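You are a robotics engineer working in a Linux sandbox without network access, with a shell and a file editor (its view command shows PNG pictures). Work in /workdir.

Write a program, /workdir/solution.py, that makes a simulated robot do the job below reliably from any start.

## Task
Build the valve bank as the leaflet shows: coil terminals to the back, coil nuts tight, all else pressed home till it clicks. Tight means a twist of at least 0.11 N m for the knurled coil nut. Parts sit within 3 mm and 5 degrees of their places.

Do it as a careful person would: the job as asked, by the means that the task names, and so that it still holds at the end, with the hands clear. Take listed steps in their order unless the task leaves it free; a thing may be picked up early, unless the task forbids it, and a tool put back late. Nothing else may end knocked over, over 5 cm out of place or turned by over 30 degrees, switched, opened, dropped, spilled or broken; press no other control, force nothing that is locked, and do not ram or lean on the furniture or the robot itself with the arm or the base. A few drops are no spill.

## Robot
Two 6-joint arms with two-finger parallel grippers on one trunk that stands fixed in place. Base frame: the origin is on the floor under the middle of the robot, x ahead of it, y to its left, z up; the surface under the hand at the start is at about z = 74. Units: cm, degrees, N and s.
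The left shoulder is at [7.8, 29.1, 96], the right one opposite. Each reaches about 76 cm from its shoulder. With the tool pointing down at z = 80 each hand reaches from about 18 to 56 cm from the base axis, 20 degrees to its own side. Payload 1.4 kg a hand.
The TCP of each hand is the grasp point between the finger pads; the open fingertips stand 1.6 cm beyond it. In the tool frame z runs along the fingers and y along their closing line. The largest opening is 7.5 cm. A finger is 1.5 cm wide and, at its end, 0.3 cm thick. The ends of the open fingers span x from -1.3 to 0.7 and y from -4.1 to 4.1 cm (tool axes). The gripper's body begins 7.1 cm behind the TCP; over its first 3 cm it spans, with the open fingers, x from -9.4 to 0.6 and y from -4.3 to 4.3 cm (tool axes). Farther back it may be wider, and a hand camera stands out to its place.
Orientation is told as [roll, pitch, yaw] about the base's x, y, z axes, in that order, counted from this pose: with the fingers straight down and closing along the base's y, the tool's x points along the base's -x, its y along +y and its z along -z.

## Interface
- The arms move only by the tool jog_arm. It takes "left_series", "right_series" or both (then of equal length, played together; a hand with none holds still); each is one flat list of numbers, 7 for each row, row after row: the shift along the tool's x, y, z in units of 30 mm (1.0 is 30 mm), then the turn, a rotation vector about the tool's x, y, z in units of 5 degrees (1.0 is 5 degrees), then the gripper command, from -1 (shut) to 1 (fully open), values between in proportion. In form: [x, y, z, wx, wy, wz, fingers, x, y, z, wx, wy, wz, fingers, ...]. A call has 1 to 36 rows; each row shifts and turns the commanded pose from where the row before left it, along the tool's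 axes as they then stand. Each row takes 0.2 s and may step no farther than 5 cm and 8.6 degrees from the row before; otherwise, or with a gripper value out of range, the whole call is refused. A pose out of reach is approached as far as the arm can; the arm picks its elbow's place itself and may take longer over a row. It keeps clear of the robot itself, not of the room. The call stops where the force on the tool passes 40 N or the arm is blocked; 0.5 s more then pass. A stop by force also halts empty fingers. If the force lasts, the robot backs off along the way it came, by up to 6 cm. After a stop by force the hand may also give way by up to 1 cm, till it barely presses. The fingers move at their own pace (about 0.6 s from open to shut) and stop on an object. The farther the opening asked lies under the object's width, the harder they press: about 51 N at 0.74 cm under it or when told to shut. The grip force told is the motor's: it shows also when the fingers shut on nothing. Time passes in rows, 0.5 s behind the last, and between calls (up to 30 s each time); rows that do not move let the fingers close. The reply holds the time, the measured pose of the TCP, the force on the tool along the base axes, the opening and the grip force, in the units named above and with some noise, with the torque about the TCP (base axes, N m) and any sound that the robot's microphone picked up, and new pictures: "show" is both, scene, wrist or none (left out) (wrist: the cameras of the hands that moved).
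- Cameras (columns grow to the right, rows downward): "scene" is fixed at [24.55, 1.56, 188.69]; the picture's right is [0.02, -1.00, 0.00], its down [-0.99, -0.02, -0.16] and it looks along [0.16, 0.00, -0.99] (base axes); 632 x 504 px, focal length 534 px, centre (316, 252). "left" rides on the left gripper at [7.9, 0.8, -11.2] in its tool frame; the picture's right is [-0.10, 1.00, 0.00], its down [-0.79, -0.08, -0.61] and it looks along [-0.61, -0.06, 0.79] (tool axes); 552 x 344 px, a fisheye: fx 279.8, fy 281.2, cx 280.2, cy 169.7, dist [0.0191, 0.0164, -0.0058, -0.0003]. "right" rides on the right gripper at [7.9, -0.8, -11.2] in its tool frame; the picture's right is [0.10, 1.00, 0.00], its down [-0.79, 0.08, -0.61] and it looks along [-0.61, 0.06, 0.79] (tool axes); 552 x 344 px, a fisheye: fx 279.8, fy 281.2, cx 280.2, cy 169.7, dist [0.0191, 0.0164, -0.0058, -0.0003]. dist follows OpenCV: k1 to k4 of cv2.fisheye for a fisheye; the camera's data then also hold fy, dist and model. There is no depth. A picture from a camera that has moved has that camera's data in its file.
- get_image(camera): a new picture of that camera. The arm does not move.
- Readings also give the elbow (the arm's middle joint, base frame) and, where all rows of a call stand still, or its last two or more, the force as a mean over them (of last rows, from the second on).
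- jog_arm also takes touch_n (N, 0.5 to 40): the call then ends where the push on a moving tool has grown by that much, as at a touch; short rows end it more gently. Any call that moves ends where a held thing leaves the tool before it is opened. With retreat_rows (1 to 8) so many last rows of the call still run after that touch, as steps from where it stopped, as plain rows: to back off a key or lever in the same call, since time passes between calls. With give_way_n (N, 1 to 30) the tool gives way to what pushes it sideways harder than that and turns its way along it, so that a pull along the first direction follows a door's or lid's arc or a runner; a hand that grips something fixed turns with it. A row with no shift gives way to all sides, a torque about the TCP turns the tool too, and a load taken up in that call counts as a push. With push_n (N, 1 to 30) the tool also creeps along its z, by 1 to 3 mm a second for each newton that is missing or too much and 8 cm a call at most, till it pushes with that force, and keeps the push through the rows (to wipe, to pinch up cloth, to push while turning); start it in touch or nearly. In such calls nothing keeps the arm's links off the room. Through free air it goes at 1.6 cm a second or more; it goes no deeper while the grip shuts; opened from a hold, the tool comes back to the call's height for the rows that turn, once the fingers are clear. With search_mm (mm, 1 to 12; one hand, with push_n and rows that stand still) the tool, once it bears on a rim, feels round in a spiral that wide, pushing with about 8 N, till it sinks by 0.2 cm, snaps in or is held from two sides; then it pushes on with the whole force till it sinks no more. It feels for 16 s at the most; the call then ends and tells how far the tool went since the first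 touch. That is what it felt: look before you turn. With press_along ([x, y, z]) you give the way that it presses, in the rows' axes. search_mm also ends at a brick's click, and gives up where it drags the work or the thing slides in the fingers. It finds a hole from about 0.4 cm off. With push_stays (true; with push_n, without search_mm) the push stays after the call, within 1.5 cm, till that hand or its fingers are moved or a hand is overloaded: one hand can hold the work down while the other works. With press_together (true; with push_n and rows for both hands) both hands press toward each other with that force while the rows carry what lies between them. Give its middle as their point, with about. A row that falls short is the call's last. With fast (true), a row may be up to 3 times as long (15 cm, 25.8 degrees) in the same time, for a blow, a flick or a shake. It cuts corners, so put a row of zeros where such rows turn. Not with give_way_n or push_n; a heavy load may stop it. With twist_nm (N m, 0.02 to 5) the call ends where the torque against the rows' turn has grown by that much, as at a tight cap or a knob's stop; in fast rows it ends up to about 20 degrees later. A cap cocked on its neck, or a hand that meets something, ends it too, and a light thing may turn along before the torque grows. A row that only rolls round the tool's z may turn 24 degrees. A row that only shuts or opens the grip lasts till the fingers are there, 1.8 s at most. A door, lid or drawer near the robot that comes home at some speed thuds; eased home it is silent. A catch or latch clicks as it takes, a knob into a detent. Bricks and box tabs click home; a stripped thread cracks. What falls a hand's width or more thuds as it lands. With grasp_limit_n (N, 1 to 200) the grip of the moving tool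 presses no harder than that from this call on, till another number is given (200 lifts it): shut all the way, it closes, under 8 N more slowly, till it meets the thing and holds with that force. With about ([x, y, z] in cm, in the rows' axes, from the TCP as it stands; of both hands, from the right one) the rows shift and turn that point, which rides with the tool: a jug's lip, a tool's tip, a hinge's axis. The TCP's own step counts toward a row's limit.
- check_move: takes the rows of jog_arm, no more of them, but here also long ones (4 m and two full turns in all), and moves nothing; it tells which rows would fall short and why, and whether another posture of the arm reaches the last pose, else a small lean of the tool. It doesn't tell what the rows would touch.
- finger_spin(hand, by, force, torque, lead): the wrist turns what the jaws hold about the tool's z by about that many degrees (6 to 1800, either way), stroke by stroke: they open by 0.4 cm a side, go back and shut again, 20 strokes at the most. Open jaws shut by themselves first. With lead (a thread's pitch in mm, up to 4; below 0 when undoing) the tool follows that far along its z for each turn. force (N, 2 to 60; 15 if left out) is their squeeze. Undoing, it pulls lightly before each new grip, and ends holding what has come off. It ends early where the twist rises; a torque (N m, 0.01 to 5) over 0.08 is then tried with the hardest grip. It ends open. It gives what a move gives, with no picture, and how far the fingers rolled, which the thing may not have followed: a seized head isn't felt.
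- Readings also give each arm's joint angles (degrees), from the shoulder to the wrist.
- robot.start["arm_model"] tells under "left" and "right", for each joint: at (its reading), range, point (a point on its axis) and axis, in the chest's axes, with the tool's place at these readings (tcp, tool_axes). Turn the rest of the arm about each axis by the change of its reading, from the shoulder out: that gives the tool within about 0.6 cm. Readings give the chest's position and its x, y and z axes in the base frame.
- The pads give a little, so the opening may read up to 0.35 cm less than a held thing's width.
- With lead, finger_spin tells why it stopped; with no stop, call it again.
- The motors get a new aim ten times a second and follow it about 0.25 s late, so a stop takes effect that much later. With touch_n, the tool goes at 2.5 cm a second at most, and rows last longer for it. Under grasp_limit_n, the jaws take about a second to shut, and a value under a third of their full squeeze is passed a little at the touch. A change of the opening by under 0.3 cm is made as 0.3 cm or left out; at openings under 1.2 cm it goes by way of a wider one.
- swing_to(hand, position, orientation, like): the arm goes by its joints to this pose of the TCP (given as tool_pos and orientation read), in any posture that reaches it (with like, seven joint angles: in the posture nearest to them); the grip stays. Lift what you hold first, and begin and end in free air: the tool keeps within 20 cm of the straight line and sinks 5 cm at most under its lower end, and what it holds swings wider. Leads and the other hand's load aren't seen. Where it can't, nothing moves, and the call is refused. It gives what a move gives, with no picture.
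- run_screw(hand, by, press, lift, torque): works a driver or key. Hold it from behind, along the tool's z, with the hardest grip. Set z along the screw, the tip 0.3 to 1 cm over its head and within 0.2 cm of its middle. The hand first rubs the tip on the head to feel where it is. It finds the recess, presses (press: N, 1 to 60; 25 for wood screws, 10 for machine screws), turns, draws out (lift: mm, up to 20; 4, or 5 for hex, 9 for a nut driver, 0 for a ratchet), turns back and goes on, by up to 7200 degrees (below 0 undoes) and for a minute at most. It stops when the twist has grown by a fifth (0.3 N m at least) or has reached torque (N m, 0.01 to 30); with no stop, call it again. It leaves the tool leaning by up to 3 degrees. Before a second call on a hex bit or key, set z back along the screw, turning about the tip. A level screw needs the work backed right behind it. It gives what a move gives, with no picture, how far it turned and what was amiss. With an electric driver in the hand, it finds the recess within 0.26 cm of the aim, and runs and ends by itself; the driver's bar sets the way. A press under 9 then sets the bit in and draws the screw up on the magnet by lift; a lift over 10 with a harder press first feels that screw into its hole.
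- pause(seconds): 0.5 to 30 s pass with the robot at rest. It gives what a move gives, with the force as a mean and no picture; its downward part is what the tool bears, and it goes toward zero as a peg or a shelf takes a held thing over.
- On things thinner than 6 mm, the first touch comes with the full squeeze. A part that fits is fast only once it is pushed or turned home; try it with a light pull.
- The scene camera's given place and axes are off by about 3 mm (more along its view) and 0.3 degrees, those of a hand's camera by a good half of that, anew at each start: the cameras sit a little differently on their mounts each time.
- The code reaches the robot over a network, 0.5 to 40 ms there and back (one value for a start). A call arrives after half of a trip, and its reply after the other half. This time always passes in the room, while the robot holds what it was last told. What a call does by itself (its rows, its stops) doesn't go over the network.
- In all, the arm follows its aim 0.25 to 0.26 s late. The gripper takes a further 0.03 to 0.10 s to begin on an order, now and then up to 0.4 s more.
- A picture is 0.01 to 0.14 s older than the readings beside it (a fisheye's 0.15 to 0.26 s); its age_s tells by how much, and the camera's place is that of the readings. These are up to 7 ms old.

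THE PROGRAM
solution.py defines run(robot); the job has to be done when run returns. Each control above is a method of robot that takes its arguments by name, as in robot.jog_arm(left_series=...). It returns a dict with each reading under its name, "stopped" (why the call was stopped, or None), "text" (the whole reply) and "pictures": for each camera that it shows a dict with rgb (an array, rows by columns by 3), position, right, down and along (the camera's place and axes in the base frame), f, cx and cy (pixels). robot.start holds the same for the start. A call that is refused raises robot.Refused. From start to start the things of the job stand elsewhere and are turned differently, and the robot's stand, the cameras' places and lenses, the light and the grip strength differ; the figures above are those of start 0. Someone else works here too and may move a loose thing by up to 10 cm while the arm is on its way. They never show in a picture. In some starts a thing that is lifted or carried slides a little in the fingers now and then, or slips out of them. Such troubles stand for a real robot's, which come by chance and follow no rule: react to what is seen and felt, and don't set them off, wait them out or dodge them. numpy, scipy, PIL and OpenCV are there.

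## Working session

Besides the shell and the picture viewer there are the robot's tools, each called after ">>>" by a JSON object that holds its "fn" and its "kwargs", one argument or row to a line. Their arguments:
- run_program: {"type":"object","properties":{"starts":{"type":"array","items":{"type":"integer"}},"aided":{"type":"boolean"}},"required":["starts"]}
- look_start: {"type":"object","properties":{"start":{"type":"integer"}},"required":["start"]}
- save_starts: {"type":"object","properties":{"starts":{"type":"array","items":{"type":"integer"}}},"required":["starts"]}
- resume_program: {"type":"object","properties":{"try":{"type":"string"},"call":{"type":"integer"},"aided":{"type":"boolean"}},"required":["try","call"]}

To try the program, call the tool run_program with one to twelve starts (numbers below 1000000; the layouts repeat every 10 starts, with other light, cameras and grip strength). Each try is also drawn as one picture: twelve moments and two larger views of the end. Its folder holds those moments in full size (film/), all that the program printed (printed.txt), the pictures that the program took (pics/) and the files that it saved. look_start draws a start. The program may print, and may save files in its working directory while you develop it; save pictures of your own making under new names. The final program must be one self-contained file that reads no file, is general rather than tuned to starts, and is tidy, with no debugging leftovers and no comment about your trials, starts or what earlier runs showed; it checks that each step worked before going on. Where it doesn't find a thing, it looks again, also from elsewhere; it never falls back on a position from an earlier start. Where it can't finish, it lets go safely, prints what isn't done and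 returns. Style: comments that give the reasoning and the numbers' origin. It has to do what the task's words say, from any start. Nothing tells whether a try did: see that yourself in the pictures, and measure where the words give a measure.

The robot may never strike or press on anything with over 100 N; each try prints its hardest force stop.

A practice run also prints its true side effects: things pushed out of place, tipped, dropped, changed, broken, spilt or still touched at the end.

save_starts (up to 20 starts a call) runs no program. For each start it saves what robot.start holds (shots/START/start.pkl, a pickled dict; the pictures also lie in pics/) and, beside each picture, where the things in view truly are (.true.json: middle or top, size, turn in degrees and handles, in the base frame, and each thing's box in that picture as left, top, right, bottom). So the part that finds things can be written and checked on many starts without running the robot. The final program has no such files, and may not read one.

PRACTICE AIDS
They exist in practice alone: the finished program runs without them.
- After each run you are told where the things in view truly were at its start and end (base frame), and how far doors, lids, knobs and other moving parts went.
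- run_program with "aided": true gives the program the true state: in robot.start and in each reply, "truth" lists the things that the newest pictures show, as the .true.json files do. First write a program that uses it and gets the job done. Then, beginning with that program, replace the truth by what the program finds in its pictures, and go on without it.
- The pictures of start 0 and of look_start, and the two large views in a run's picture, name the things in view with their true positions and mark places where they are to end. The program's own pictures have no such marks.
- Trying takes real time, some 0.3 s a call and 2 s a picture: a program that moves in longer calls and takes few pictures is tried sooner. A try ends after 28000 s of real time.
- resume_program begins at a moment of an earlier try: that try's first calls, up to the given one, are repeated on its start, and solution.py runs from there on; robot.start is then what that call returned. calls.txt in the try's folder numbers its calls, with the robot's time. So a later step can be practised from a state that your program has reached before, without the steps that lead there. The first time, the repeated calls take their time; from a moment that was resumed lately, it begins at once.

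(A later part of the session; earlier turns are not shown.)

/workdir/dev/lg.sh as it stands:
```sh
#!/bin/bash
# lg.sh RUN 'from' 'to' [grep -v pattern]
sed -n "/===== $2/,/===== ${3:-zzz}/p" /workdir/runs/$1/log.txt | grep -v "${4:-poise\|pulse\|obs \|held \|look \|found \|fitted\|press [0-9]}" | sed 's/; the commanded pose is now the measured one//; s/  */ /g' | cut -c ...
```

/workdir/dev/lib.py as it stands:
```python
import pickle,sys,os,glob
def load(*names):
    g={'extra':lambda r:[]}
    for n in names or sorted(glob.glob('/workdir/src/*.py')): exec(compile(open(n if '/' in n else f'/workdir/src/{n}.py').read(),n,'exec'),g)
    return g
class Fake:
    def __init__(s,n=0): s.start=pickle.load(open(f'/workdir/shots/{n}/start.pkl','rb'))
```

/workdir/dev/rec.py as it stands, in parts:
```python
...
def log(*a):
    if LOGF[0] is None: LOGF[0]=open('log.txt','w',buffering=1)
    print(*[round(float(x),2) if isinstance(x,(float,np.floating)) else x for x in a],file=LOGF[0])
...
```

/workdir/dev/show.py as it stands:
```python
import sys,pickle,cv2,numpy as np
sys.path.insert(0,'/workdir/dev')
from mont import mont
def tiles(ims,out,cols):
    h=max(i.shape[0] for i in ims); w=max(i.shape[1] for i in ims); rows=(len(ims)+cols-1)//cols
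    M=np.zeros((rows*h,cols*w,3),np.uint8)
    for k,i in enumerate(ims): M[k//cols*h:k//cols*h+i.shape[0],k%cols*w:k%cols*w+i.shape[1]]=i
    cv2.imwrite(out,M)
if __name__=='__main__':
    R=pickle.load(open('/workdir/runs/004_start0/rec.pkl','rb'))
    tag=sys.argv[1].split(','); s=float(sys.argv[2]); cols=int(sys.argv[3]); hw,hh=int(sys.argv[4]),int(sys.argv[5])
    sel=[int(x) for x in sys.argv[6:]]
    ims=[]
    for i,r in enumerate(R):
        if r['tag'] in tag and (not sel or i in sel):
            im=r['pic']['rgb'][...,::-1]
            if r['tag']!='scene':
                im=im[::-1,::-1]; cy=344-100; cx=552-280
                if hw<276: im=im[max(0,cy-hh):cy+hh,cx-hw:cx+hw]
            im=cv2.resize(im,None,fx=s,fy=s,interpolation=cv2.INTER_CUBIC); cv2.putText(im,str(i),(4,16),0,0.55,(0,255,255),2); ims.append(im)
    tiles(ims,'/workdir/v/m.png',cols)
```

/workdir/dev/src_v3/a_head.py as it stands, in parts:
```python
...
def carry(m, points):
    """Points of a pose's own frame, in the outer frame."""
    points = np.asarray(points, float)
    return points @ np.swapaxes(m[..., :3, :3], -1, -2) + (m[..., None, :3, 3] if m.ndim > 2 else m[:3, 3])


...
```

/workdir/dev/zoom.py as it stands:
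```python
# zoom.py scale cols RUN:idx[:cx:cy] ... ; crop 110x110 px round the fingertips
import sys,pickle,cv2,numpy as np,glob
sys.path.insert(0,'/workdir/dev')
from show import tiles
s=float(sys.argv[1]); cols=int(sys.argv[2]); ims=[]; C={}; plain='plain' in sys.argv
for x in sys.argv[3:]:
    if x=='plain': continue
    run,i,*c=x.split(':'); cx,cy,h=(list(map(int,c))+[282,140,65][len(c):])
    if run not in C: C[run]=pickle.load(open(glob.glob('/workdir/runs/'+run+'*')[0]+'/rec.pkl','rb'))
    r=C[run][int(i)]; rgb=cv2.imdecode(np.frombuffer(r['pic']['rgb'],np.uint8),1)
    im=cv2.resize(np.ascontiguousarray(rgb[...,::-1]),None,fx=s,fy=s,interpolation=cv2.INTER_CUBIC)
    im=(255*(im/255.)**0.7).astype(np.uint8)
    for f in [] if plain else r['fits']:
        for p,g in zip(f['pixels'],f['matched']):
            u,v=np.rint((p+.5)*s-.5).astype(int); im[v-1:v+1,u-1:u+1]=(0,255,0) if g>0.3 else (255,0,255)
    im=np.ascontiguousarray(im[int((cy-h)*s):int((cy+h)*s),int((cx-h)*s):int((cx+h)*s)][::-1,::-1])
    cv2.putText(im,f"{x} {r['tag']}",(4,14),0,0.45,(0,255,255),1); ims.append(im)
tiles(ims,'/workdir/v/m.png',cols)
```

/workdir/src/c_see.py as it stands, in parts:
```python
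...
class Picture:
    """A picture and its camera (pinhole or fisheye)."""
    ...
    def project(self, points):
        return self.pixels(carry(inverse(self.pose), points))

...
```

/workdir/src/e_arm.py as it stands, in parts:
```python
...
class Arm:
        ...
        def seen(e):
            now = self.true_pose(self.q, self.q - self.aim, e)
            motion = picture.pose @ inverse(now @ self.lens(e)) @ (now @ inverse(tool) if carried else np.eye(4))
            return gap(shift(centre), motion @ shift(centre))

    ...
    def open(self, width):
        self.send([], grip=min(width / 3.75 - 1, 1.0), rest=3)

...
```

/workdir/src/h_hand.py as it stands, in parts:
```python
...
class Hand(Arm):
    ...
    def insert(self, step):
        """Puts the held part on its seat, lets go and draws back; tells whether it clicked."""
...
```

```bash
cd /workdir; cat > dev/tr.py <<'EOF'
# tr.py RUN_startN word : changes of the true pose of things whose name holds word, look by look
import sys,pickle,numpy as np
R=pickle.load(open(f'/workdir/runs/{sys.argv[1]}/rec.pkl','rb')); seen=[]
for i,r in enumerate(R):
    T=r.get('truth'); T=T['things'] if isinstance(T,dict) else T
    for x in T or []:
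        if sys.argv[2] in x['name'] and x['centre'][2]<(float(sys.argv[3]) if len(sys.argv)>3 else 80):
            v=np.r_[x['centre'],x['tilt']/30]
            if all(np.abs(v-s).max()>0.45 for s in seen): seen.append(v); print(i,r['tag'][:14],x['centre'],x['yaw'],x['tilt'])
EOF
python3 dev/tr.py 024_start0 nut; grep -n "pick nut [LR]\|^SNAG\|^=====\|== drag\|== block\|grasp nut" runs/024_start0/log.txt | sed -n '/nut on the green/,$p' | cut -c1-140 | sed 's/  */ /g' | awk 'NR<400' | grep -v "not where" | tail -60
```

```text
0 survey [37.4, -34.8, 74.6] -1.0 0
0 survey [27.3, -31.9, 74.6] -37.0 0
0 survey [59.4, -18.8, 74.6] 147.0 0
0 survey [42.9, -46.8, 74.6] -130.0 0
134 put [36.5, -7.3, 76.9] 136.0 2
135 pick nut [36.5, -7.1, 74.6] 136.0 0
138 put [36.3, -7.2, 77.1] 29.0 78
139 pick nut [37.0, -7.2, 75.1] 0.0 90
155 pick nut [36.7, 0.1, 77.5] 48.0 88
156 survey [36.1, -0.6, 75.0] -180.0 90
216 survey [27.4, -32.2, 75.0] -88.0 90
311 survey [36.4, -1.7, 75.0] -130.0 90
326 pick silencer [35.5, -0.7, 74.6] 166.0 0
1650:===== nut on the green valve 1962.5 2071.0 1431
1678:== blocker nut [ 62.25 -32.36 75. ] 2.94
1679: pick nut R [ 62.25 -32.36 75. ] lean 35.0 yaw -57.09 w 2.05 $ 9.26 42.25 False True
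1701: pick nut R [ 36.94 -34.99 74.61] lean 30.0 yaw 60.0 w 2.05 $ 0.44 3.1 True False
1706: pick nut R [ 36.77 -35.18 74.61] lean 30.0 yaw 58.82 w 2.05 $ 0.44 3.1 True False
1717: grasp nut width 1.99 2.05 50.6 [ 0.15 -0.13 0.2 0.15 -0.79 0.2 ]
1996:===== nut on the yellow valve 1962.5 2594.4 1730
2000: pick nut R [ 26.89 -32.15 74.61] lean 30.0 yaw 90.0 w 2.05 $ 2.31 4.95 True False
2006: pick nut R [ 26.71 -32.31 74.61] lean 30.0 yaw 91.21 w 2.05 $ 3.12 5.77 True False
2015: grasp nut width 1.17 2.05 50.9 [-0.05 0.01 0.12 -0.88 -0.9 -0.36]
2016:SNAG nut on the yellow valve Snag('the fingers missed the part') ['place', 'place', 'fetch', 'grasp']
2029: pick nut R [ 42.35 -47.01 74.61] lean 20.0 yaw -60.0 w 2.05 $ 0.11 2.51 True False
2035: pick nut R [ 42.22 -47.17 74.61] lean 20.0 yaw -58.41 w 2.05 $ 0.11 2.51 True False
2044: grasp nut width 1.99 2.05 50.5 [ 0.21 -0.28 0.36 -0.2 -0.86 -0.52]
2271:===== nut on the orange valve 1962.5 3036.6 1981
2346: pick nut L [44.51 9.52 78.11] lean 20.0 yaw -75.0 w 2.05 $ 1.11 19.53 False False
2367: pick nut L [44.24 9.13 78.5 ] lean -45.0 yaw 94.91 w 2.05 $ 8.88 29.19 False True
2374: pick nut L [44.49 9.52 78.5 ] lean -50.0 yaw 90.0 w 2.05 $ 5.0 24.01 False False
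2383: grasp nut width 0.0 2.05 39.2 [-0.02 -0.02 0.15 -0.53 -0.44 -0.24]
2384:SNAG nut on the orange valve Snag('the fingers missed the part') ['place', 'bring_forward', 'fetch', 'grasp']
2493:===== stopper in the yellow valve 3325.5 3303.8 2167
2513:== blocker nut [ 62.24 -32.36 75. ] 2.94
2514: pick nut R [ 62.24 -32.36 75. ] lean -0.0 yaw -75.09 w 2.05 $ 6.71 38.36 False False
2645:===== stopper in the orange valve 3334.4 3509.5 2280
2736:===== back silencer 3334.4 3622.2 2347
2803:SNAG back silencer Snag('the part sits askew in the fingers') ['place', 'insert', 'offer', 'way_in']
2898:===== front silencer 3334.4 3810.6 2459
2989:===== gauge 3334.4 3918.5 2520
3059:===== nipple 4000.2 3931.3 2563
3150:== drag nut [47.98 9.15 78.5 ] [-13. 0. 0.] lean 20.0 [-0.98 0.03 0.17 -0.03 0.95 -0.3 -0.17 -0.3 -0.94]
3185: pick nut L [35.14 -1.09 74.61] lean 20.0 yaw -120.0 w 2.05 $ 0.11 2.42 True False
3192: pick nut L [35.15 -1.08 74.61] lean 20.0 yaw -124.47 w 2.05 $ 0.11 2.42 True False
3201: grasp nut width 1.99 2.05 51.8 [ 0.02 -0.09 0.08 -0.53 0.77 0.09]
3466: pick nut R [ 48.3 -29.98 75. ] lean 30.0 yaw -0.01 w 2.05 $ 4.44 35.73 False False
```

```bash
cd /workdir; python3 dev/tr.py 024_start0 nut 99 | sed -n '9,16p'; for s in 1 8 9 0; do echo == $s; grep -A8 "^== drag" runs/024_start$s/log.txt | grep "drag\|obs\|SNAG" | grep -v "SNAG.*out of reach" | cut -c1-170 | sed 's/  */ /g' | awk '!s[$0]++' | head -24; grep "dragged" runs/024_start$s/log.txt | sed 's/  */ /g'; done; python3 dev/tr.py 024_start1 nut;  python3 dev/tr.py 024_start1 plate; python3 dev/tr.py 024_start9 plate; python3 dev/tr.py 024_start8 plate
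```

```text
142 pick nut [51.0, 7.9, 86.7] -102.0 179
143 pick nut [50.8, 7.6, 85.1] -103.0 179
144 pick nut [51.0, 7.8, 86.0] -88.0 179
155 pick nut [36.7, 0.1, 77.5] 48.0 88
156 survey [36.1, -0.6, 75.0] -180.0 90
191 insert nut on  [50.9, 3.0, 86.1] 3.0 2
192 insert nut on  [50.9, 2.8, 84.9] 2.0 1
193 check nut on t [50.7, 2.9, 84.3] -84.0 2
== 1
== drag plate [66.59 -2.71 74.89] [-4.5 7.79 0. ] lean 40.0 [-0.38 0.66 0.64 0.87 0.5 0. -0.32 0.56 -0.77]
 look 8 drag 122.8
 obs 1 4.1 reach 25 share 0.76 110 [ 0.19 0.14 -0.23 -0.04 0.07 -0.78]
== drag plate [66.82 -1.92 74.9 ] [-4.5 7.79 0. ] lean 40.0 [-0.38 0.66 0.64 0.87 0.5 0. -0.32 0.56 -0.77]
 look 11 drag 189.4
 obs 1 4.1 reach 24 share 0.77 105 [ 0.26 0.1 -0.13 -0.02 -0.01 -0.84]
 drag [-4.5 7.79 0. ] [ 0. 0.15 0.11 -0.1 -0.29 0.29] [-3.0, -1.5, 1.9]
 dragged [-4.8 6.39 -1.14 -3.54 0.94 -0.6 ] [-0.9, -2.2, 0.0] 
== drag plate [67.02 -1.02 74.89] [-4.5 7.79 0. ] lean 45.0 [ 0.57 0.74 0.35 0.74 -0.28 -0.61 -0.35 0.61 -0.71]
 look 14 drag 275.4
 obs 1 4.1 reach 25 share 0.84 196 [ 0.19 -0.03 -0.26 0.15 0.28 -0.16]
 drag [-4.5 7.79 0. ] [ 0.06 -0.01 0.04 0.14 -0.02 0.61] [-5.9, 2.0, 3.0]
== drag nut [66.96 -9.16 74.61] [-2.5 -4.33 0. ] lean 45.0 [-0.71 0.5 0.5 0.71 0.5 0.5 -0. 0.71 -0.71]
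 look 156 drag 2172.4
 obs 1 1.2 reach 19 share 0.63 115 [ 0.15 0.03 -0.02 -0.01 0.02 -0.01]
== drag nut [50.51 9.73 78.5 ] [-9. 0. 0.] lean 5.0 [-0. -1. 0.08 -1. -0. -0.04 0.04 -0.08 -1. ]
 look 199 drag 2812.1
 obs 1 1.2 reach 19 share 0.0 0 None
== drag nut [54.71 9.6 78.5 ] [-18. 0. 0.] lean 35.0 [-0.62 -0.56 0.55 -0.73 0.67 -0.15 -0.29 -0.5 -0.82]
 look 312 drag 3890.6
 obs 1 1.2 reach 19 share 0.47 31 [ 0.31 -0.26 0.03 -0.02 -0.03 0.42]
 dragged [-3.47 4.61 -1.01 -4.44 -1.07 -4.54] [5.4, -0.9, 2.2] 
 dragged [-4.8 6.39 -1.14 -3.54 0.94 -0.6 ] [-0.9, -2.2, 0.0] 
 dragged [-4.37 6.72 0.06 -0.44 -1. -1.01] [6.2, -3.4, 0.5] 
 dragged [-3.01 -3.2 -1.28 0.64 0.72 2.04] [7.4, 1.8, -2.2] 
 dragged [-9.84 0.58 -1.42 2.72 2.18 2.27] [4.2, -1.2, -1.2] 
 dragged [-19.07 0.97 -1.76 2.54 3.67 -0.4 ] [2.8, -1.3, -0.9] 
== 8
== drag plate [68.38 6.99 74.9 ] [-4.33 2.5 0. ] lean 40.0 [-0.26 -0.74 0.62 -0.97 0.2 -0.17 -0. -0.64 -0.77]
 look 13 drag 181.1
 obs 1 4.1 reach 22 share 0.88 162 [ 0.26 0.16 -0.24 -0.03 0.12 0.61]
 drag [-4.33 2.5 0. ] [-0.04 -0.14 -0.07 0.26 -0.24 0.29] [-4.9, 1.2, 2.1]
 dragged [-4.06 1.45 0.12 -0.77 -1.52 -0.19] [5.5, -2.6, 0.9] 
== 9
== drag plate [72.25 26.46 74.9 ] [-15.59 9. 0. ] lean 50.0 [ 0.15 0.73 0.66 0.91 0.15 -0.38 -0.38 0.66 -0.64]
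 look 8 drag 113.6
 obs 1 4.1 reach 29 share 0.89 243 [ 0.36 -0.07 -0.42 -0.09 0.54 -0.54]
 drag [-15.59 9. 0. ] [-0.09 -0.04 -0.1 0.46 0.36 0.41] [-0.4, 0.1, 1.9]
== drag coil [59.61 1.18 75.26] [-2.5 -4.33 0. ] lean 35.0 [ 0.55 -0.79 0.29 -0.79 -0.36 0.5 -0.29 -0.5 -0.82]
 look 12 drag 222.5
 obs 1 2.6 reach 25 share 0.7 227 [-0.19 0.23 -0.31 0.03 0.26 -0.33]
 drag [-2.5 -4.33 0. ] [-0. -0.06 -0.12 0.11 0.37 0.22] [-4.6, -2.8, 1.6]
 dragged [-15.11 8.3 0.23 0.63 -1.29 -0.56] [4.3, -1.0, 0.3] 
 dragged [-2.69 -3.69 -0.19 0.8 0.19 1.02] [4.3, 2.8, 0.5] 
== 0
== drag coil [58.84 -5.01 75.07] [-0. -5. 0.] lean 25.0 [ 0.52 -0.83 0.21 -0.83 -0.43 0.37 -0.21 -0.37 -0.91]
 look 21 drag 338.7
 obs 1 2.6 reach 21 share 0.75 229 [ 0.11 0.19 -0.1 -0.04 0.01 1.5 ]
 drag [-0. -5. 0.] [ 0.04 -0.08 -0.17 0.16 0.33 -0.35] [-5.3, -2.9, 1.7]
== drag nut [44.47 -0.53 78.5 ] [-5. 0. 0.] lean 25.0 [-0.91 0. 0.42 0. 1. 0. -0.42 0. -0.91]
 look 167 drag 1909.7
 obs 1 1.2 reach 22 share 0.08 102 [ 0.14 -0.43 0.03 -0.02 0. -0.01]
== drag nut [47.98 9.15 78.5 ] [-13. 0. 0.] lean 20.0 [-0.98 0.03 0.17 -0.03 0.95 -0.3 -0.17 -0.3 -0.94]
 look 350 drag 4154.3
 obs 1 1.2 reach 19 share 0.17 86 [ 0.44 0.52 0.02 0.03 -0.03 -0.81]
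 dragged [-0.81 -4.1 -1.33 1.23 2.22 0.54] [5.7, 4.7, 0.2] 
 dragged [-4.93 0.5 -1.28 1.54 -0.2 0.83] [4.4, -4.1, -0.8] 
 dragged [-13.61 0.73 -1.27 2.4 2.09 0. ] [4.3, -0.1, -2.0] 
0 survey [37.1, -31.8, 74.6] -110.0 0
0 survey [42.1, -5.5, 74.6] 158.0 0
0 survey [29.0, -10.7, 74.6] 91.0 0
0 survey [67.6, -9.3, 74.6] 73.0 0
157 survey [66.8, -10.4, 75.1] 138.0 90
0 survey [67.2, -2.7, 74.9] -137.0 0
9 survey [67.5, -1.9, 74.9] -139.0 0
12 survey [67.6, -1.1, 74.9] -143.0 0
15 survey [63.9, 4.6, 74.9] -143.0 0
19 put [36.0, 3.7, 76.6] -90.0 1
20 pick nipple [36.7, 3.1, 74.9] -90.0 0
77 insert plate [53.7, -11.6, 79.9] -90.0 2
78 check plate [53.5, -11.6, 78.5] -90.0 0
0 survey [71.7, 26.4, 74.9] -10.0 0
9 survey [56.4, 34.7, 74.9] -12.0 0
65 put [31.8, 11.2, 76.9] -45.0 1
66 pick plate [32.2, 11.0, 74.9] -45.0 0
72 check plate [48.5, -26.6, 78.5] -90.0 0
0 survey [68.9, 7.2, 74.9] 176.0 0
14 survey [64.9, 8.8, 74.9] 174.0 0
21 put [27.9, -18.6, 76.7] -148.0 13
22 survey [28.2, -19.5, 74.9] -147.0 0
77 check plate [48.5, -26.6, 78.5] -90.0 0
```

```bash
cd /workdir; python3 dev/zoom.py 2 3 024_start0:139 024_start0:142 024_start0:143 024_start0:191 024_start0:192 024_start1:156 plain
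```

```text
(no output)
```

View /workdir/v/m.png

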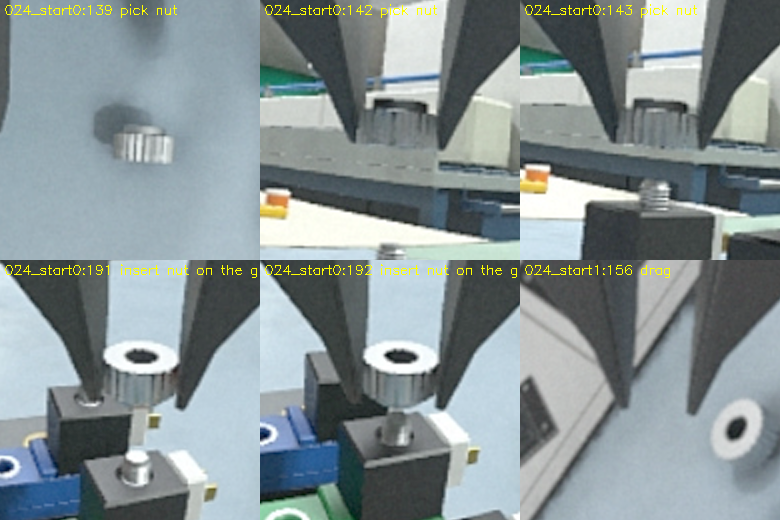

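```bash
cd /workdir; cat dev/zoom.py; cat > /tmp/z.py <<'EOF'
import pickle,cv2,numpy as np
R=pickle.load(open('/workdir/runs/024_start0/rec.pkl','rb'))
import sys; sys.path.insert(0,'/workdir/dev')
from lib import *
G=load(); globals().update(G)
out=[]
for i in (138,139,140,141,143,144,147,150,155):
    r=R[i]; d=dict(r['pic']); d['rgb']=cv2.imdecode(np.frombuffer(d['rgb'],np.uint8),1); P=Picture(d,r['pose'])
    T=r['truth']; T=T['things'] if isinstance(T,dict) else T
    c=carry(r['tool'],[0,0,1.0]) if r['held'] is not None and i not in (139,140) else np.array([36.53,-7.58,75.])
    x,y=P.project(c).astype(int); im=d['rgb'][max(y-36,0):y+36,x-40:x+40,::-1]
    im=cv2.resize(im,(400,360),interpolation=cv2.INTER_CUBIC); cv2.putText(im,str(i),(5,20),0,0.7,(0,255,255),2); out.append(im)
cv2.imwrite('/workdir/v/m.png',np.vstack([np.hstack(out[k:k+3]) for k in (0,3,6)]))
EOF
python3 /tmp/z.py
```

```text
# zoom.py scale cols RUN:idx[:cx:cy] ... ; crop 110x110 px round the fingertips
import sys,pickle,cv2,numpy as np,glob
sys.path.insert(0,'/workdir/dev')
from show import tiles
s=float(sys.argv[1]); cols=int(sys.argv[2]); ims=[]; C={}; plain='plain' in sys.argv
for x in sys.argv[3:]:
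    if x=='plain': continue
    run,i,*c=x.split(':'); cx,cy,h=(list(map(int,c))+[282,140,65][len(c):])
    if run not in C: C[run]=pickle.load(open(glob.glob('/workdir/runs/'+run+'*')[0]+'/rec.pkl','rb'))
    r=C[run][int(i)]; rgb=cv2.imdecode(np.frombuffer(r['pic']['rgb'],np.uint8),1)
    im=cv2.resize(np.ascontiguousarray(rgb[...,::-1]),None,fx=s,fy=s,interpolation=cv2.INTER_CUBIC)
    im=(255*(im/255.)**0.7).astype(np.uint8)
    for f in [] if plain else r['fits']:
        for p,g in zip(f['pixels'],f['matched']):
            u,v=np.rint((p+.5)*s-.5).astype(int); im[v-1:v+1,u-1:u+1]=(0,255,0) if g>0.3 else (255,0,255)
    im=np.ascontiguousarray(im[int((cy-h)*s):int((cy+h)*s),int((cx-h)*s):int((cx+h)*s)][::-1,::-1])
    cv2.putText(im,f"{x} {r['tag']}",(4,14),0,0.45,(0,255,255),1); ims.append(im)
tiles(ims,'/workdir/v/m.png',cols)
```

View /workdir/v/m.png

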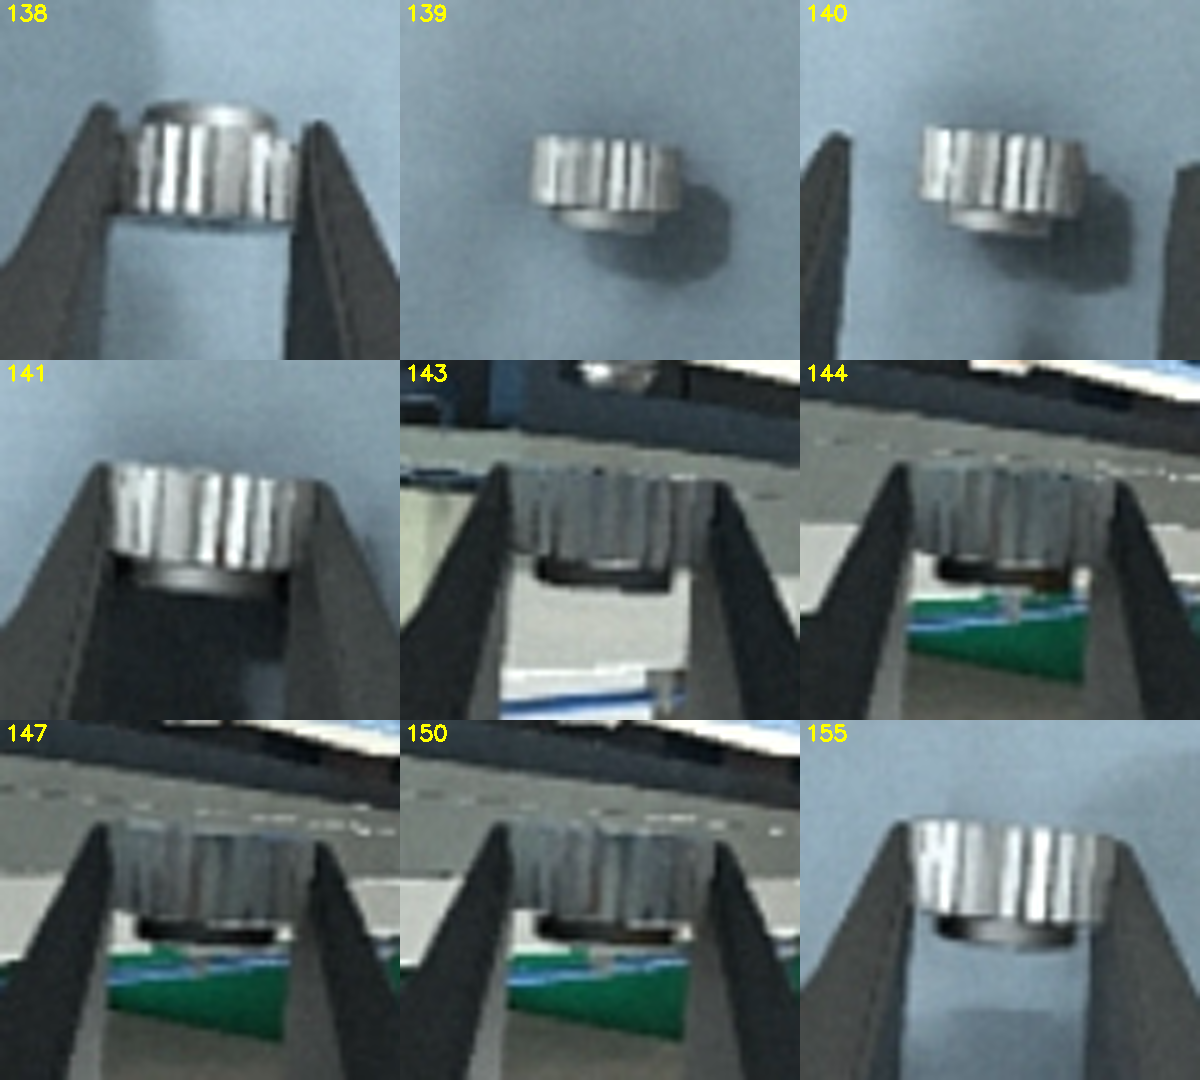

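```bash
cd /workdir; grep -B4 "SNAG.*out of reach" runs/024_start8/log.txt | cut -c1-170 | sed 's/  */ /g' | awk '!s[$0]++' | head -30; grep -n "^SNAG" runs/024_start*/log.txt | grep -v "not where\|out of reach" | cut -c1-170
```

```text
 later coil [61.17 11.46 75.27] 0.84
 later coil [57.39 6.75 75.26] 0.84
 later nut [ 70.28 -55.92 74.61] inf
== early nut [ 70.28 -55.92 74.61]
SNAG blue valve Snag('out of reach') ['confirm', '<genexpr>', 'view', 'travel']
--
 later coil [57.39 6.74 75.26] 1.84
 later coil [58. 10.67 75.26] 1.57
 later coil [57.99 10.67 75.26] 1.56
===== nut on the orange valve 1404.1 2444.3 1550
 later gauge [ 57.9 -33.43 76.09] 0.11
 later stopper [ 54.57 -63.36 74.63] 3.5
 later stopper [ 63.27 -55.72 74.63] 3.91
SNAG nut on the orange valve Snag('out of reach') ['confirm', '<genexpr>', 'view', 'travel']
 found stopper [ 63.2 -55.71 74.63] 2.54 0
 later gauge [ 57.9 -33.42 76.09] 0.11
 later stopper [ 63.27 -55.72 74.63] 3.96
 found stopper [ 63.2 -55.71 74.63] 2.53 0
 found stopper [ 63.2 -55.71 74.63] 2.56 0
 found stopper [ 63.2 -55.71 74.63] 2.57 0
 look 244 check nipple 2942.9
 obs 1 20.7 reach 7 share 0.79 694 [-0.02 0.04 0.03 0.04 0.09 -0.11]
 fitted nipple 0.0 0.51 160 [-0.01 -0.02 0.04 0.18 -0. 0. ]
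 off nipple [-0.01 -0.02 0.04 0.18 -0. 0. ] []
 look 245 survey
 found rack [ 53.65 -49.65 75. ] 2.69 0
 found nut [ 70.3 -55.95 74.61] 1.07 0
 look 246 survey
 found rack [ 53.65 -49.65 75. ] 2.73 0
 found nut [ 70.3 -55.95 74.61] 1.12 0
runs/024_start0/log.txt:112:SNAG blue valve Snag('the part slipped out of the fingers') ['fetch', 'set_down', 'travel', 'check_load']
runs/024_start0/log.txt:869:SNAG coil on the green valve Snag('a finger has landed on something') ['place', 'place', 'fetch', 'grasp']
runs/024_start0/log.txt:1003:SNAG coil on the yellow valve Snag('the part slipped out of the fingers') ['insert', 'offer', 'travel', 'check_load']
runs/024_start0/log.txt:1427:SNAG nut on the blue valve Snag('the part does not find its seat') ['attempt', '<lambda>', 'place', 'insert']
runs/024_start0/log.txt:2016:SNAG nut on the yellow valve Snag('the fingers missed the part') ['place', 'place', 'fetch', 'grasp']
runs/024_start0/log.txt:2384:SNAG nut on the orange valve Snag('the fingers missed the part') ['place', 'bring_forward', 'fetch', 'grasp']
runs/024_start0/log.txt:2803:SNAG back silencer Snag('the part sits askew in the fingers') ['place', 'insert', 'offer', 'way_in']
runs/024_start1/log.txt:323:SNAG green valve Snag('the fingers missed the part') ['place', 'place', 'fetch', 'grasp']
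runs/024_start8/log.txt:158:SNAG blue valve Snag('a finger has landed on something') ['place', 'bring_forward', 'fetch', 'grasp']
runs/024_start8/log.txt:585:SNAG orange valve Snag('the fingers missed the part') ['place', 'place', 'fetch', 'grasp']
runs/024_start8/log.txt:1080:SNAG coil on the orange valve Snag('the part slipped out of the fingers') ['fetch', 'set_down', 'travel', 'check_load']
```

```bash
cd /workdir; W=150 dev/lg.sh 024_start8 'blue valve' 'green valve' 'pulse\|obs \|held \|found \|fitted\|press [0-9]\|rest \|later\|lower' | sed -n 18,75p
```

```text
 grasp blue valve width 0.72 0.78 53.0 [ 0.12 -0.08 0.2 -1.15 -0.04 -0.8 ]
 look 10 pick blue valve 137.1
 look 11 put 147.7
 poise 1.67 [ 0.84 -0.82 0. -2.85 -3.03 0. ] [-0.11 -0.16 -0.1 -0.06 -0.16 -0.02]
 poise 0.23 [-0.28 -0.26 0. -1.27 1.34 0.12] [-0.39 1.21 -1.35 -0.48 -2.42 0.19]
== early plate [68.34 7.07 74.9 ]
 look 12 confirm plate 162.4
 find plate [0. 0. 0.] 0
== hard plate [68.38 6.99 74.9 ] 30.79 27.04 [-4.33 2.5 0. ]
== drag plate [68.38 6.99 74.9 ] [-4.33 2.5 0. ] lean 40.0 [-0.26 -0.74 0.62 -0.97 0.2 -0.17 -0. -0.64 -0.77]
 look 13 drag 181.1
 poise 3.51 [ 1.51 0.6 0. -0.1 -3.01 1.03] [ 0.08 0.03 -0.27 0.23 0.07 -0. ]
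 poise 1.41 [0.04 0.23 0. 0.34 0.07 0.22] [ 0.37 1.86 -1.69 -0.31 1.07 0.11]
 poise 1.44 [-0.05 0.06 0. -0.28 0.2 -0.35] [ 0.09 -0.07 -0.12 0.16 -0.33 0.08]
 drag [-4.33 2.5 0. ] [-0.04 -0.14 -0.07 0.26 -0.24 0.29] [-4.9, 1.2, 2.1]
 dragged [-4.06 1.45 0.12 -0.77 -1.52 -0.19] [5.5, -2.6, 0.9] 
 look 14 survey
== early plate [64.34 8.31 74.9 ]
 pick plate L [64.34 8.31 74.9 ] lean 36.0 yaw -78.02 w 2.2 $ 10.05 30.2 False True
 look 15 pick plate 230.6
 find plate [ 0. 0.36 -0. ] 0
 pick plate L [64.52 8.42 74.9 ] lean 31.18 yaw -77.81 w 2.2 $ 10.93 31.08 False True
 look 16 pick plate 235.2
 poise 0.29 [ 0.02 -0.28 0. 0.4 -0.1 -0.04] [-0.01 -0.38 0.5 -0.62 -0.33 -0.02]
 poise 1.18 [-0.38 -0.22 0. 0.51 0.37 -0.09] [-0.06 1.09 0.19 -0.53 -0.34 -0.02]
 poise 1.15 [ 0.06 -0.14 0. 0.92 -0.87 0.24] [-0.08 -0.29 0.28 -0.6 -0.12 -0. ]
 poise 1.5 [-0.15 -0.02 0. 1.1 -0.34 0.66] [-0.02 -0.02 -0.07 0.29 -0.16 -0.14]
 poise 1.46 [ 0.01 -0.03 0. 1.05 -0.62 0.8 ] [-0. -0.05 -0.47 0.26 -0.12 0. ]
 poise 0.77 [ 0.18 -0.1 0. 0.96 -0.9 0.79] [-0.01 -0.05 -1.07 0.4 -0.06 -0.05]
 poise 1.11 [ 0.02 -0.02 0. 0.99 -0.6 0.97] [ 0. -0.13 0.23 -0.34 -0.11 -0.03]
 poise 1.53 [-0.32 0.08 0. 0.98 -0.41 0.98] [-0.01 -0.34 0.3 -0.04 -0.08 0. ]
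 poise 1.41 [-0.01 -0.05 0. 0.76 -1.2 0.92] [-0.05 -0.19 -0.13 0.04 -0.06 0.03]
 poise 0.8 [ 0.17 -0.03 0. 0.65 -1.48 0.98] [ 0. 0.01 -0.98 0.35 -0.1 0.03]
 touch True 0.01 1.8
 landed [ 0.61 -0.19 1.77 -1.08 -0.02 -1. ]
SNAG blue valve Snag('a finger has landed on something') ['place', 'bring_forward', 'fetch', 'grasp']
 look 17 survey
== early plate [64.34 8.31 74.9 ]
 pick plate L [64.34 8.31 74.9 ] lean 36.0 yaw -78.01 w 2.2 $ 10.06 30.21 False True
 look 18 pick plate 295.9
 find plate [ 0. 0.36 -0. ] 0
 pick plate L [64.54 8.41 74.9 ] lean 36.0 yaw -77.74 w 2.2 $ 10.19 30.35 False True
 look 19 pick plate 300.5
 poise 0.27 [-0.2 0.19 0. 0.08 0.34 -0.16] [-0.02 0.01 -0.13 0.23 -0.03 0.06]
 poise 0.9 [-0.21 0.17 0. 0.01 0.07 -0.17] [-0.03 1.61 -0.83 -1.03 -0.01 0.07]
 poise 0.88 [-0.04 0.04 0. -0.3 -0.4 -0.24] [-0.05 0.06 -0.31 0.38 0.09 -0.06]
 touch True 0.0 0.03
 grasp plate width 2.09 2.2 53.6 [-0.39 0.23 -0.53 0.07 0.5 -0.07]
 look 20 pick plate 308.7
 look 21 put 317.6
 poise 1.94 [ 0.62 -1.17 0. -2.87 -1.23 0.18] [-0.04 0.03 -0.43 0.27 -0. -0.06]
 poise 0.8 [ 0.02 0.23 0. 0.15 -0.09 -0.02] [ 0.03 1.37 -1.02 -1.11 0.92 0.09]
== early nut [ 70.28 -55.92 74.61]
SNAG blue valve Snag('out of reach') ['confirm', '<genexpr>', 'view', 'travel']
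 look 22 survey
== early nut [ 70.28 -55.92 74.61]
SNAG blue valve Snag('out of reach') ['confirm', '<genexpr>', 'view', 'travel']
 look 23 survey
```

```bash
cd /workdir; f(){ echo "--- $1 $2"; sed -n "$(($2-$3)),$2p" runs/024_start$1/log.txt | grep -v "pulse\|found\|later" | cut -c1-150 | sed 's/  */ /g'; }; f 0 869 22; f 0 2016 17; f 1 323 20; f 8 585 20; f 0 2803 22
```

```text
--- 0 869
 poise 0.25 [ 0.26 0.06 0. -0.68 -0.09 0.78] [ 0.11 -0.21 -0.19 -0.4 0.32 0.11]
 poise 0.32 [ 0.2 0.03 0. -0.92 0.22 0.87] [-0.01 -0.21 -0.26 -0.21 0.31 0.03]
 poise 0.57 [ 0.41 -0.34 0. -1.99 -0.4 0.85] [-0.05 1.19 -0.24 -1.57 0.33 0.07]
 poise 0.65 [ 0.3 -0.21 0. -1.99 -0.38 1.25] [-0.01 -0.14 -0.06 -1.15 0.59 -0.3 ]
 poise 0.64 [ 0.2 -0.13 0. -1.77 -0.05 1.3 ] [-0.04 -0.19 -0.25 -0.59 0.45 -0.16]
 poise 0.65 [ 0.21 -0.11 0. -1.76 -0.01 1.3 ] [ 0. -0.2 -0.24 -0.61 0.45 -0.16]
 poise 0.66 [ 0.16 -0.13 0. -1.74 -0.01 1.26] [-0.11 -0.19 -0.24 -0.55 0.52 -0.26]
 poise 0.66 [ 0.21 -0.09 0. -1.77 0.07 1.36] [ 0.1 -0.21 -0.29 -0.53 0.25 -0.16]
 poise 0.67 [ 0.17 -0.12 0. -1.74 0.09 1.29] [-0.11 -0.17 -0.27 -0.5 0.56 -0.21]
 poise 0.68 [ 0.15 -0.11 0. -1.7 0.13 1.27] [-0.04 -0.19 -0.23 -0.51 0.36 -0.19]
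 lower 1.57 2.62 [-0.04 0.41 -0.3 0.38 -0.13 0.08] [-1.73 1.34]
 touch True 0.12 0.78
 landed [ 0.08 -0.17 0.66 1.09 -0.46 -1.23]
SNAG coil on the green valve Snag('a finger has landed on something') ['place', 'place', 'fetch', 'grasp']
--- 0 2016
 pick nut R [ 26.89 -32.15 74.61] lean 30.0 yaw 90.0 w 2.05 $ 2.31 4.95 True False
 look 214 pick nut 2603.6
 rest 0 11.25 1.87 0.73 94
 rest 1 6.02 0.96 0.43 94
 find nut [-0.31 -0.31 0. ] 0
 obs 1 1.2 reach 20 share 0.74 119 [-0.23 -0.2 -0.05 0. 0.05 -0. ]
 pick nut R [ 26.71 -32.31 74.61] lean 30.0 yaw 91.21 w 2.05 $ 3.12 5.77 True False
 look 215 pick nut 2607.7
 obs 1 1.2 reach 21 share 0.68 127 [-0.03 -0. -0.01 0.03 0.03 0. ]
 poise -0.27 [ 0.04 0.01 0. -0.2 0.28 -0.53] [-0.2 -0.14 -0.49 0.34 0.12 -0.17]
 poise 0.2 [ 0.61 -0.19 0. -0.84 -1.11 -0.48] [-0.1 0.66 -0.38 -0.34 0. -0.08]
 poise 0.15 [-0.11 0.02 0. -0.24 0.61 -0.58] [-0.19 -0.09 -0.51 0.53 0.1 -0.3 ]
 lower 1.02 3.08 [-0.12 2.11 -1.23 1.17 0.05 -0.02] [-2. 1.54]
 touch True 0.09 -0.08
 grasp nut width 1.17 2.05 50.9 [-0.05 0.01 0.12 -0.88 -0.9 -0.36]
SNAG nut on the yellow valve Snag('the fingers missed the part') ['place', 'place', 'fetch', 'grasp']
--- 1 323
===== green valve 499.5 446.2 341
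 pick green valve L [43.2 48.67 75.1 ] lean -30.0 yaw 140.8 w 0.78 $ 1.78 22.38 False False
 look 31 pick green valve 522.6
 rest 1 89.96 3.25 0.77 263
 rest 2 81.71 2.97 0.83 242
 find green valve [-0.41 0. -0. ] 2
 obs 1 5.0 reach 21 share 0.81 121 [-0.31 0.25 0. 0.02 -0.03 -2.05]
 pick green valve L [42.99 48.83 75.1 ] lean -30.0 yaw 140.44 w 0.78 $ 1.78 22.51 False False
 look 32 pick green valve 527.8
 obs 1 5.0 reach 21 share 0.6 155 [ 0.05 0.03 0.04 0.02 -0.05 -0.02]
 poise -0.06 [ 0.23 -0.1 0. -0.47 -0.21 -0.33] [-0.08 -0.31 -0.29 0.28 -0.02 0.01]
 poise 0.48 [ 0.44 0.16 0. 0.16 -0.76 -0.22] [-0.04 1.09 -0.36 -0.67 -0. -0.07]
 poise 0.71 [ 0.02 -0.09 0. -0.1 0.37 -0.56] [-0.02 -0.16 -0.25 -0.01 -0.09 0.1 ]
 lower 1.76 2.87 [ 0.25 1.69 -0.09 0.01 -0.46 0.01] [-1.63 1.17]
 touch True 0.27 0.2
 grasp green valve width 0.0 0.78 39.7 [ 0.11 -0.15 0.04 0.55 0.63 -0.86]
SNAG green valve Snag('the fingers missed the part') ['place', 'place', 'fetch', 'grasp']
--- 8 585
 pick orange valve L [28.83 28.73 75.1 ] lean 20.0 yaw -110.83 w 2.8 $ 0.84 38.8 False False
 look 58 pick orange valve 815.4
 rest 1 39.6 1.25 0.87 455
 find orange valve [-0.41 0.41 -0. ] 1
 obs 1 5.0 reach 22 share 0.88 223 [-0.55 0.39 -0.16 0.16 0.08 1.77]
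 pick orange valve L [28.44 29.05 75.1 ] lean 20.0 yaw -110.74 w 2.8 $ 1.01 38.97 False False
 look 59 pick orange valve 820.0
 obs 1 5.0 reach 22 share 0.85 250 [-0.06 0.03 -0.01 0.04 -0. 0.09]
 poise -0.15 [ 0.2 0.04 0. -0.06 -0.31 0.23] [ 0.09 -0.53 -0.39 0.01 -0.09 -0.01]
 poise 0.56 [ 0.25 0.38 0. 1.03 -0.73 0.27] [ 0.09 0.83 0.01 0.39 1. -0.19]
 poise 0.55 [-0.04 0.06 0. -0.19 -0.05 0.48] [ 0.17 -0.16 -0.42 0.41 -0.27 0.05]
 lower 0.65 1.66 [-0.02 1.73 0.04 -0.29 -0.06 0.09] [-1.69 1.14]
 poise -0.05 [-0.13 0.06 0. -0.07 0.14 0.51] [-0.11 -0.18 -0.41 0.26 -0.12 -0.02]
 touch False 0.4 0.34
 grasp orange valve width 2.2 2.8 53.0 [-0.19 0.08 0.04 -0.03 0.27 0.52]
SNAG orange valve Snag('the fingers missed the part') ['place', 'place', 'fetch', 'grasp']
--- 0 2803
 held 0 0.0 0.63 159 [-0.04 0. -0.01 0.02 0.63 0.01]
 poise 1.89 [ 0.11 0.04 0. 0.63 -0.78 0.08] [-0.11 -0.13 -0.16 0.35 0.05 -0.12]
 poise 1.94 [ 0.09 -0.02 0. 0.39 -0.72 0.25] [-0.13 -0.19 -0.21 -0.52 0.02 -0.29]
 poise 2.07 [ 0.01 -0.02 0. 0.19 -0.5 0.45] [-0.05 -0.2 -0.25 -0.1 -0.07 -0.27]
 lower 1.52 1.94 [-0.01 2.54 0.05 -0.11 -0.02 0.02] [-1.77 1.35]
 poise 0.18 [ 0.12 0.03 0. 0.18 -0.57 0.5 ] [-0.09 -0.12 -0.18 -0.12 0.04 -0.2 ]
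 lower -0.57 -0.74 [ 0. -0.75 -0.07 0. 0. -0.02] [-1.77 1.35]
 poise 0.71 [ 0.09 -0.07 0. 0.17 -0.56 0.39] [-0.17 -0.29 -0.23 -0.04 0.03 -0.22]
 poise 0.81 [ 0.02 0.03 0. 0.29 -0.35 0.71] [-0.07 -0.22 -0.23 -0.18 0.08 -0.2 ]
 look 308 insert back silencer 3697.9
 obs 1 20.7 reach 8 share 0.66 542 [-0. 0.02 -0.05 -0.04 0.13 -0.01]
 held 0 0.0 0.63 157 [ 0.02 0. 0.01 -0.01 -0.41 -0. ]
 poise 0.89 [0.02 0.09 0. 0.29 0.1 0.76] [-0.04 -0.2 -0.22 -0.04 0.06 -0.22]
 poise 0.88 [-0.01 0.03 0. 0.03 0.04 0.54] [ 0.05 -0.2 -0.21 -0.13 -0.2 -0.13]
 look 309 insert back silencer 3700.6
 obs 1 20.7 reach 5 share 0.66 546 [ 0.01 -0.04 0. -0.03 0.04 -0.02]
 held 0 0.0 0.51 156 [-0.05 -0. 0.16 0.03 0.98 0.01]
 held 12 0.0 0.66 178 [-0.51 -0.01 0.06 0.03 10.72 0.1 ]
SNAG back silencer Snag('the part sits askew in the fingers') ['place', 'insert', 'offer', 'way_in']
```

```bash
cd /workdir; sed -n 835,856p runs/024_start0/log.txt | grep "look\|pick\|find" | cut -c1-120; python3 dev/tr.py 024_start0 coil | tail -12; python3 dev/tr.py 024_start1 green; python3 dev/tr.py 024_start8 orange; i=$(sed -n 835,860p runs/024_start0/log.txt | grep "look" | tail -1 | awk '{print $2}'); python3 dev/zoom.py 2 3 024_start0:$i:282:140:90 024_start0:215:282:140:90 024_start1:31:282:120:90 024_start1:32:282:120:90 024_start8:59:282:140:90 024_start0:309:282:140:90
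```

```text
   pick coil L [35.1   6.43 75.99] lean -40.0 yaw -120.33 w 2.14 $ 3.48 23.87 False False
    look 93 pick coil 1131.9
      find coil [0.53 0.   0.  ] 4
   pick coil L [35.46  6.29 75.99] lean -40.0 yaw -120.34 w 2.14 $ 3.48 23.87 False False
    look 94 pick coil 1136.2
108 survey [53.6, 43.8, 75.3] -97.0 0
122 put [35.6, 0.0, 77.2] 44.0 0
123 pick coil [35.6, -0.1, 75.3] 44.0 0
134 put [36.5, -7.3, 76.9] 136.0 2
135 pick nut [36.5, -7.1, 74.6] 136.0 0
138 put [36.3, -7.2, 77.1] 29.0 78
139 pick nut [37.0, -7.2, 75.1] 0.0 90
155 pick nut [36.7, 0.1, 77.5] 48.0 88
156 survey [36.1, -0.6, 75.0] -180.0 90
216 survey [27.4, -32.2, 75.0] -88.0 90
311 survey [36.4, -1.7, 75.0] -130.0 90
326 pick silencer [35.5, -0.7, 74.6] 166.0 0
0 survey [43.5, 48.5, 75.1] -34.0 90
38 put [40.2, 42.8, 78.8] -105.0 3
39 pick green val [40.8, 43.0, 77.0] -105.0 0
0 survey [29.0, 29.4, 75.1] -15.0 90
60 survey [30.8, 29.1, 77.0] -20.0 0
```

View /workdir/v/m.png

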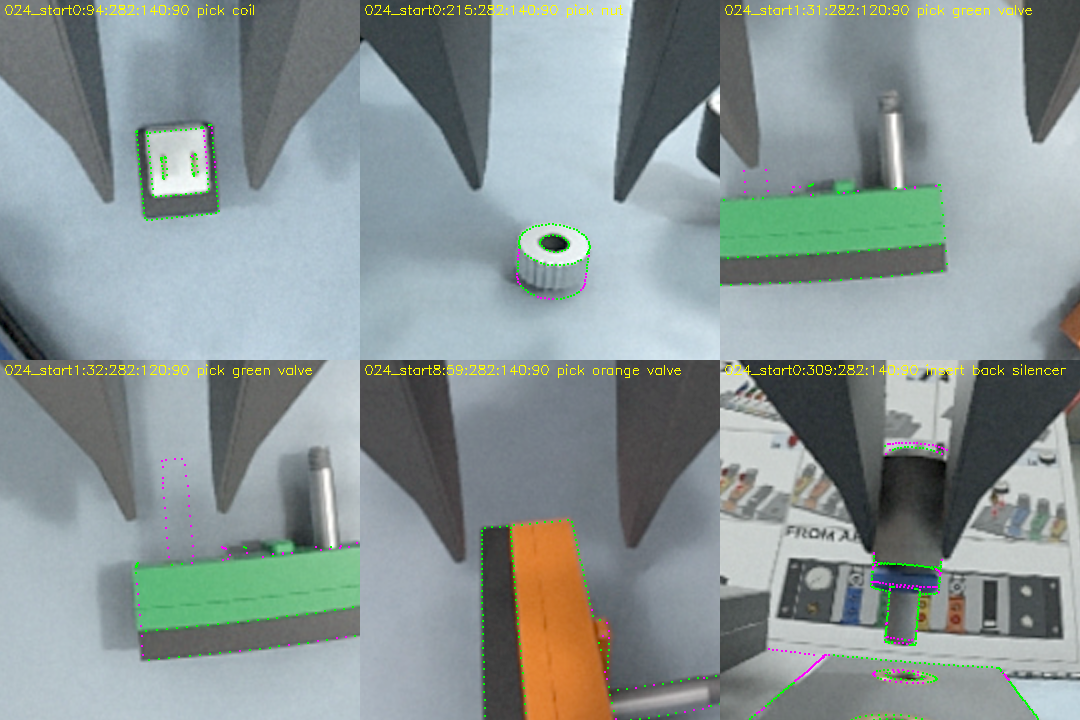

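```bash
cd /workdir; python3 - <<'EOF'
import glob,re
for d in sorted(glob.glob('runs/02[124]*/log.txt')):
    L=open(d).read().split('\n'); last=None; tag=''; prev=0; cur=[]
    def flush():
        global prev,cur
        if cur:
            if cur[-1][0]!='0' or cur[-1][1]!='0.0': print(d[5:15],tag[:26],'prev',prev,[(a,b,c) for a,b,c in cur])
            prev=cur[-1][2]
        cur=[]
    for l in L:
        m=re.match(r'      held (\S+) (\S+) (\S+)',l)
        if m: cur.append(m.groups())
        elif l.startswith('    look'): flush(); tag=l[9:]
EOF
cat dev/i1.py
```

```text
022_start2 188 pick stopper 2574.3 prev 0.51 [('0', '0.0', '0.39'), ('12', '0.0', '0.87')]
022_start2 206 insert stopper in the  prev 0.67 [('0', '0.0', '0.36'), ('0', '0.6', '0.74')]
022_start3 89 insert coil on the oran prev 0.71 [('0', '0.0', '0.54'), ('0', '0.6', '0.67')]
022_start3 189 insert stopper in the  prev 0.64 [('0', '0.0', '0.46'), ('0', '-0.5', '0.65')]
022_start3 199 insert stopper in the  prev 0.67 [('0', '0.0', '0.54'), ('0', '0.6', '0.7')]
022_start7 10 put 130.2 prev 0.74 [('0', '0.0', '0.2'), ('0', '0.6', '0.76')]
022_start7 148 insert coil on the ora prev 0.2 [('0', '0.0', '0.24'), ('12', '0.0', '0.49')]
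022_start7 196 insert nut on the yell prev 0.59 [('0', '0.0', '0.37'), ('0', '0.6', '0.52')]
022_start7 227 insert stopper in the  prev 0.58 [('0', '0.0', '0.49'), ('0', '0.6', '0.72')]
022_start7 233 insert back silencer 3 prev 0.76 [('0', '0.0', '0.38'), ('0', '1.2', '0.51')]
022_start7 234 insert back silencer 3 prev 0.51 [('0', '0.0', '0.29'), ('0', '0.6', '0.45')]
022_start7 235 insert back silencer 3 prev 0.45 [('0', '0.0', '0.25'), ('12', '0.0', '0.72')]
022_start8 209 insert stopper in the  prev 0.91 [('0', '0.0', '0.37'), ('0', '0.6', '0.67')]
022_start8 210 insert stopper in the  prev 0.67 [('0', '0.0', '0.46'), ('0', '0.6', '0.6')]
022_start8 218 insert stopper in the  prev 0.89 [('0', '0.0', '0.32'), ('0', '0.6', '0.58')]
024_start0 137 pick nut 1519.3 prev 0.59 [('0', '0.0', '0.1'), ('12', '0.0', '0.54')]
024_start0 144 pick nut 1593.9 prev 0.83 [('0', '0.0', '0.36'), ('0', '-0.5', '0.48')]
024_start0 281 pick stopper 3439.5 prev 0.57 [('0', '0.0', '0.19'), ('12', '0.0', '0.59')]
024_start0 283 insert stopper in the  prev 0.76 [('0', '0.0', '0.6'), ('-12', '1.2', '1.0')]
024_start0 309 insert back silencer 3 prev 0.63 [('0', '0.0', '0.51'), ('12', '0.0', '0.66')]
024_start1 238 insert stopper in the  prev 0.72 [('0', '0.0', '0.54'), ('0', '0.6', '0.69')]
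024_start8 200 insert stopper in the  prev 0.52 [('0', '0.0', '0.36'), ('0', '0.6', '0.58')]
024_start8 212 insert back silencer 2 prev 0.74 [('0', '0.0', '0.32'), ('12', '0.0', '0.55')]
024_start9 109 insert coil on the ora prev 0.57 [('0', '0.0', '0.32'), ('0', '-0.5', '0.44'), ('-12', '0.0', '0.5')]
024_start9 208 pick stopper 2801.0 prev 0.79 [('0', '0.0', '0.06'), ('12', '0.0', '0.71')]
024_start9 209 insert stopper in the  prev 0.71 [('0', '0.0', '0.4'), ('-12', '0.0', '0.76')]
from lib import *
import re,time
G=load(); OUT=[]; G['log']=lambda *a:OUT.append(a); globals().update(G)
np.set_printoptions(precision=2,suppress=True,linewidth=200)
K={k.name:k for k in VALVES+[PLATE,NIPPLE,GAUGE,COIL_KIND,NUT_KIND,STOPPER,SILENCER]}
for run in sys.argv[1:]:
  for d in sorted(glob.glob('/workdir/runs/'+run+'*')):
    R=pickle.load(open(d+'/rec.pkl','rb')); L=open(d+'/log.txt').read().split('\n')
    for l in L:
        m=re.match(r'   pick (.*) [LR] \[(.*?)\]',l)
        if m: kind,mid=K[m[1]],np.array(m[2].split(),float)
        if l.startswith('    look'): k=int(l.split()[1])
        if l.startswith('      find') and R[k]['tag'].startswith('pick') and (not os.environ.get('K') or kind.name in os.environ['K']):
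            r=R[k]; P=Picture({**r['pic'],'rgb':cv2.imdecode(np.frombuffer(r['pic']['rgb'],np.uint8),1)},r['pose'])
            F=Finder(P,[(finger_shape(r['width']),r['tool']),(RAIL,r['tool'])],lambda p:(np.abs(p[...,0]-54)<36)&(np.abs(p[...,1]+10)<55))
            OUT.clear(); t0=time.time(); place=F.identify(kind,mid,2.0,TABLE if mid[2]<77.5 else 77.6)
            T=r['truth']; T=T['things'] if isinstance(T,dict) else T
            tr=[(x['centre'][2],x['tilt']) for x in T or [] if norm(np.array(x['centre'])[:2]-mid[:2])<2]
            print(d[-10:],k,kind.name,'old',l.split()[-1],'new',None if place is None else np.argmax(-kind.downs@place[2,:3]),tr,' | '.join(f"{o[1]} s{o[2]:.0f} f{o[4]:.2f}/{o[5]}" for o in OUT),round(time.time()-t0,1))
```

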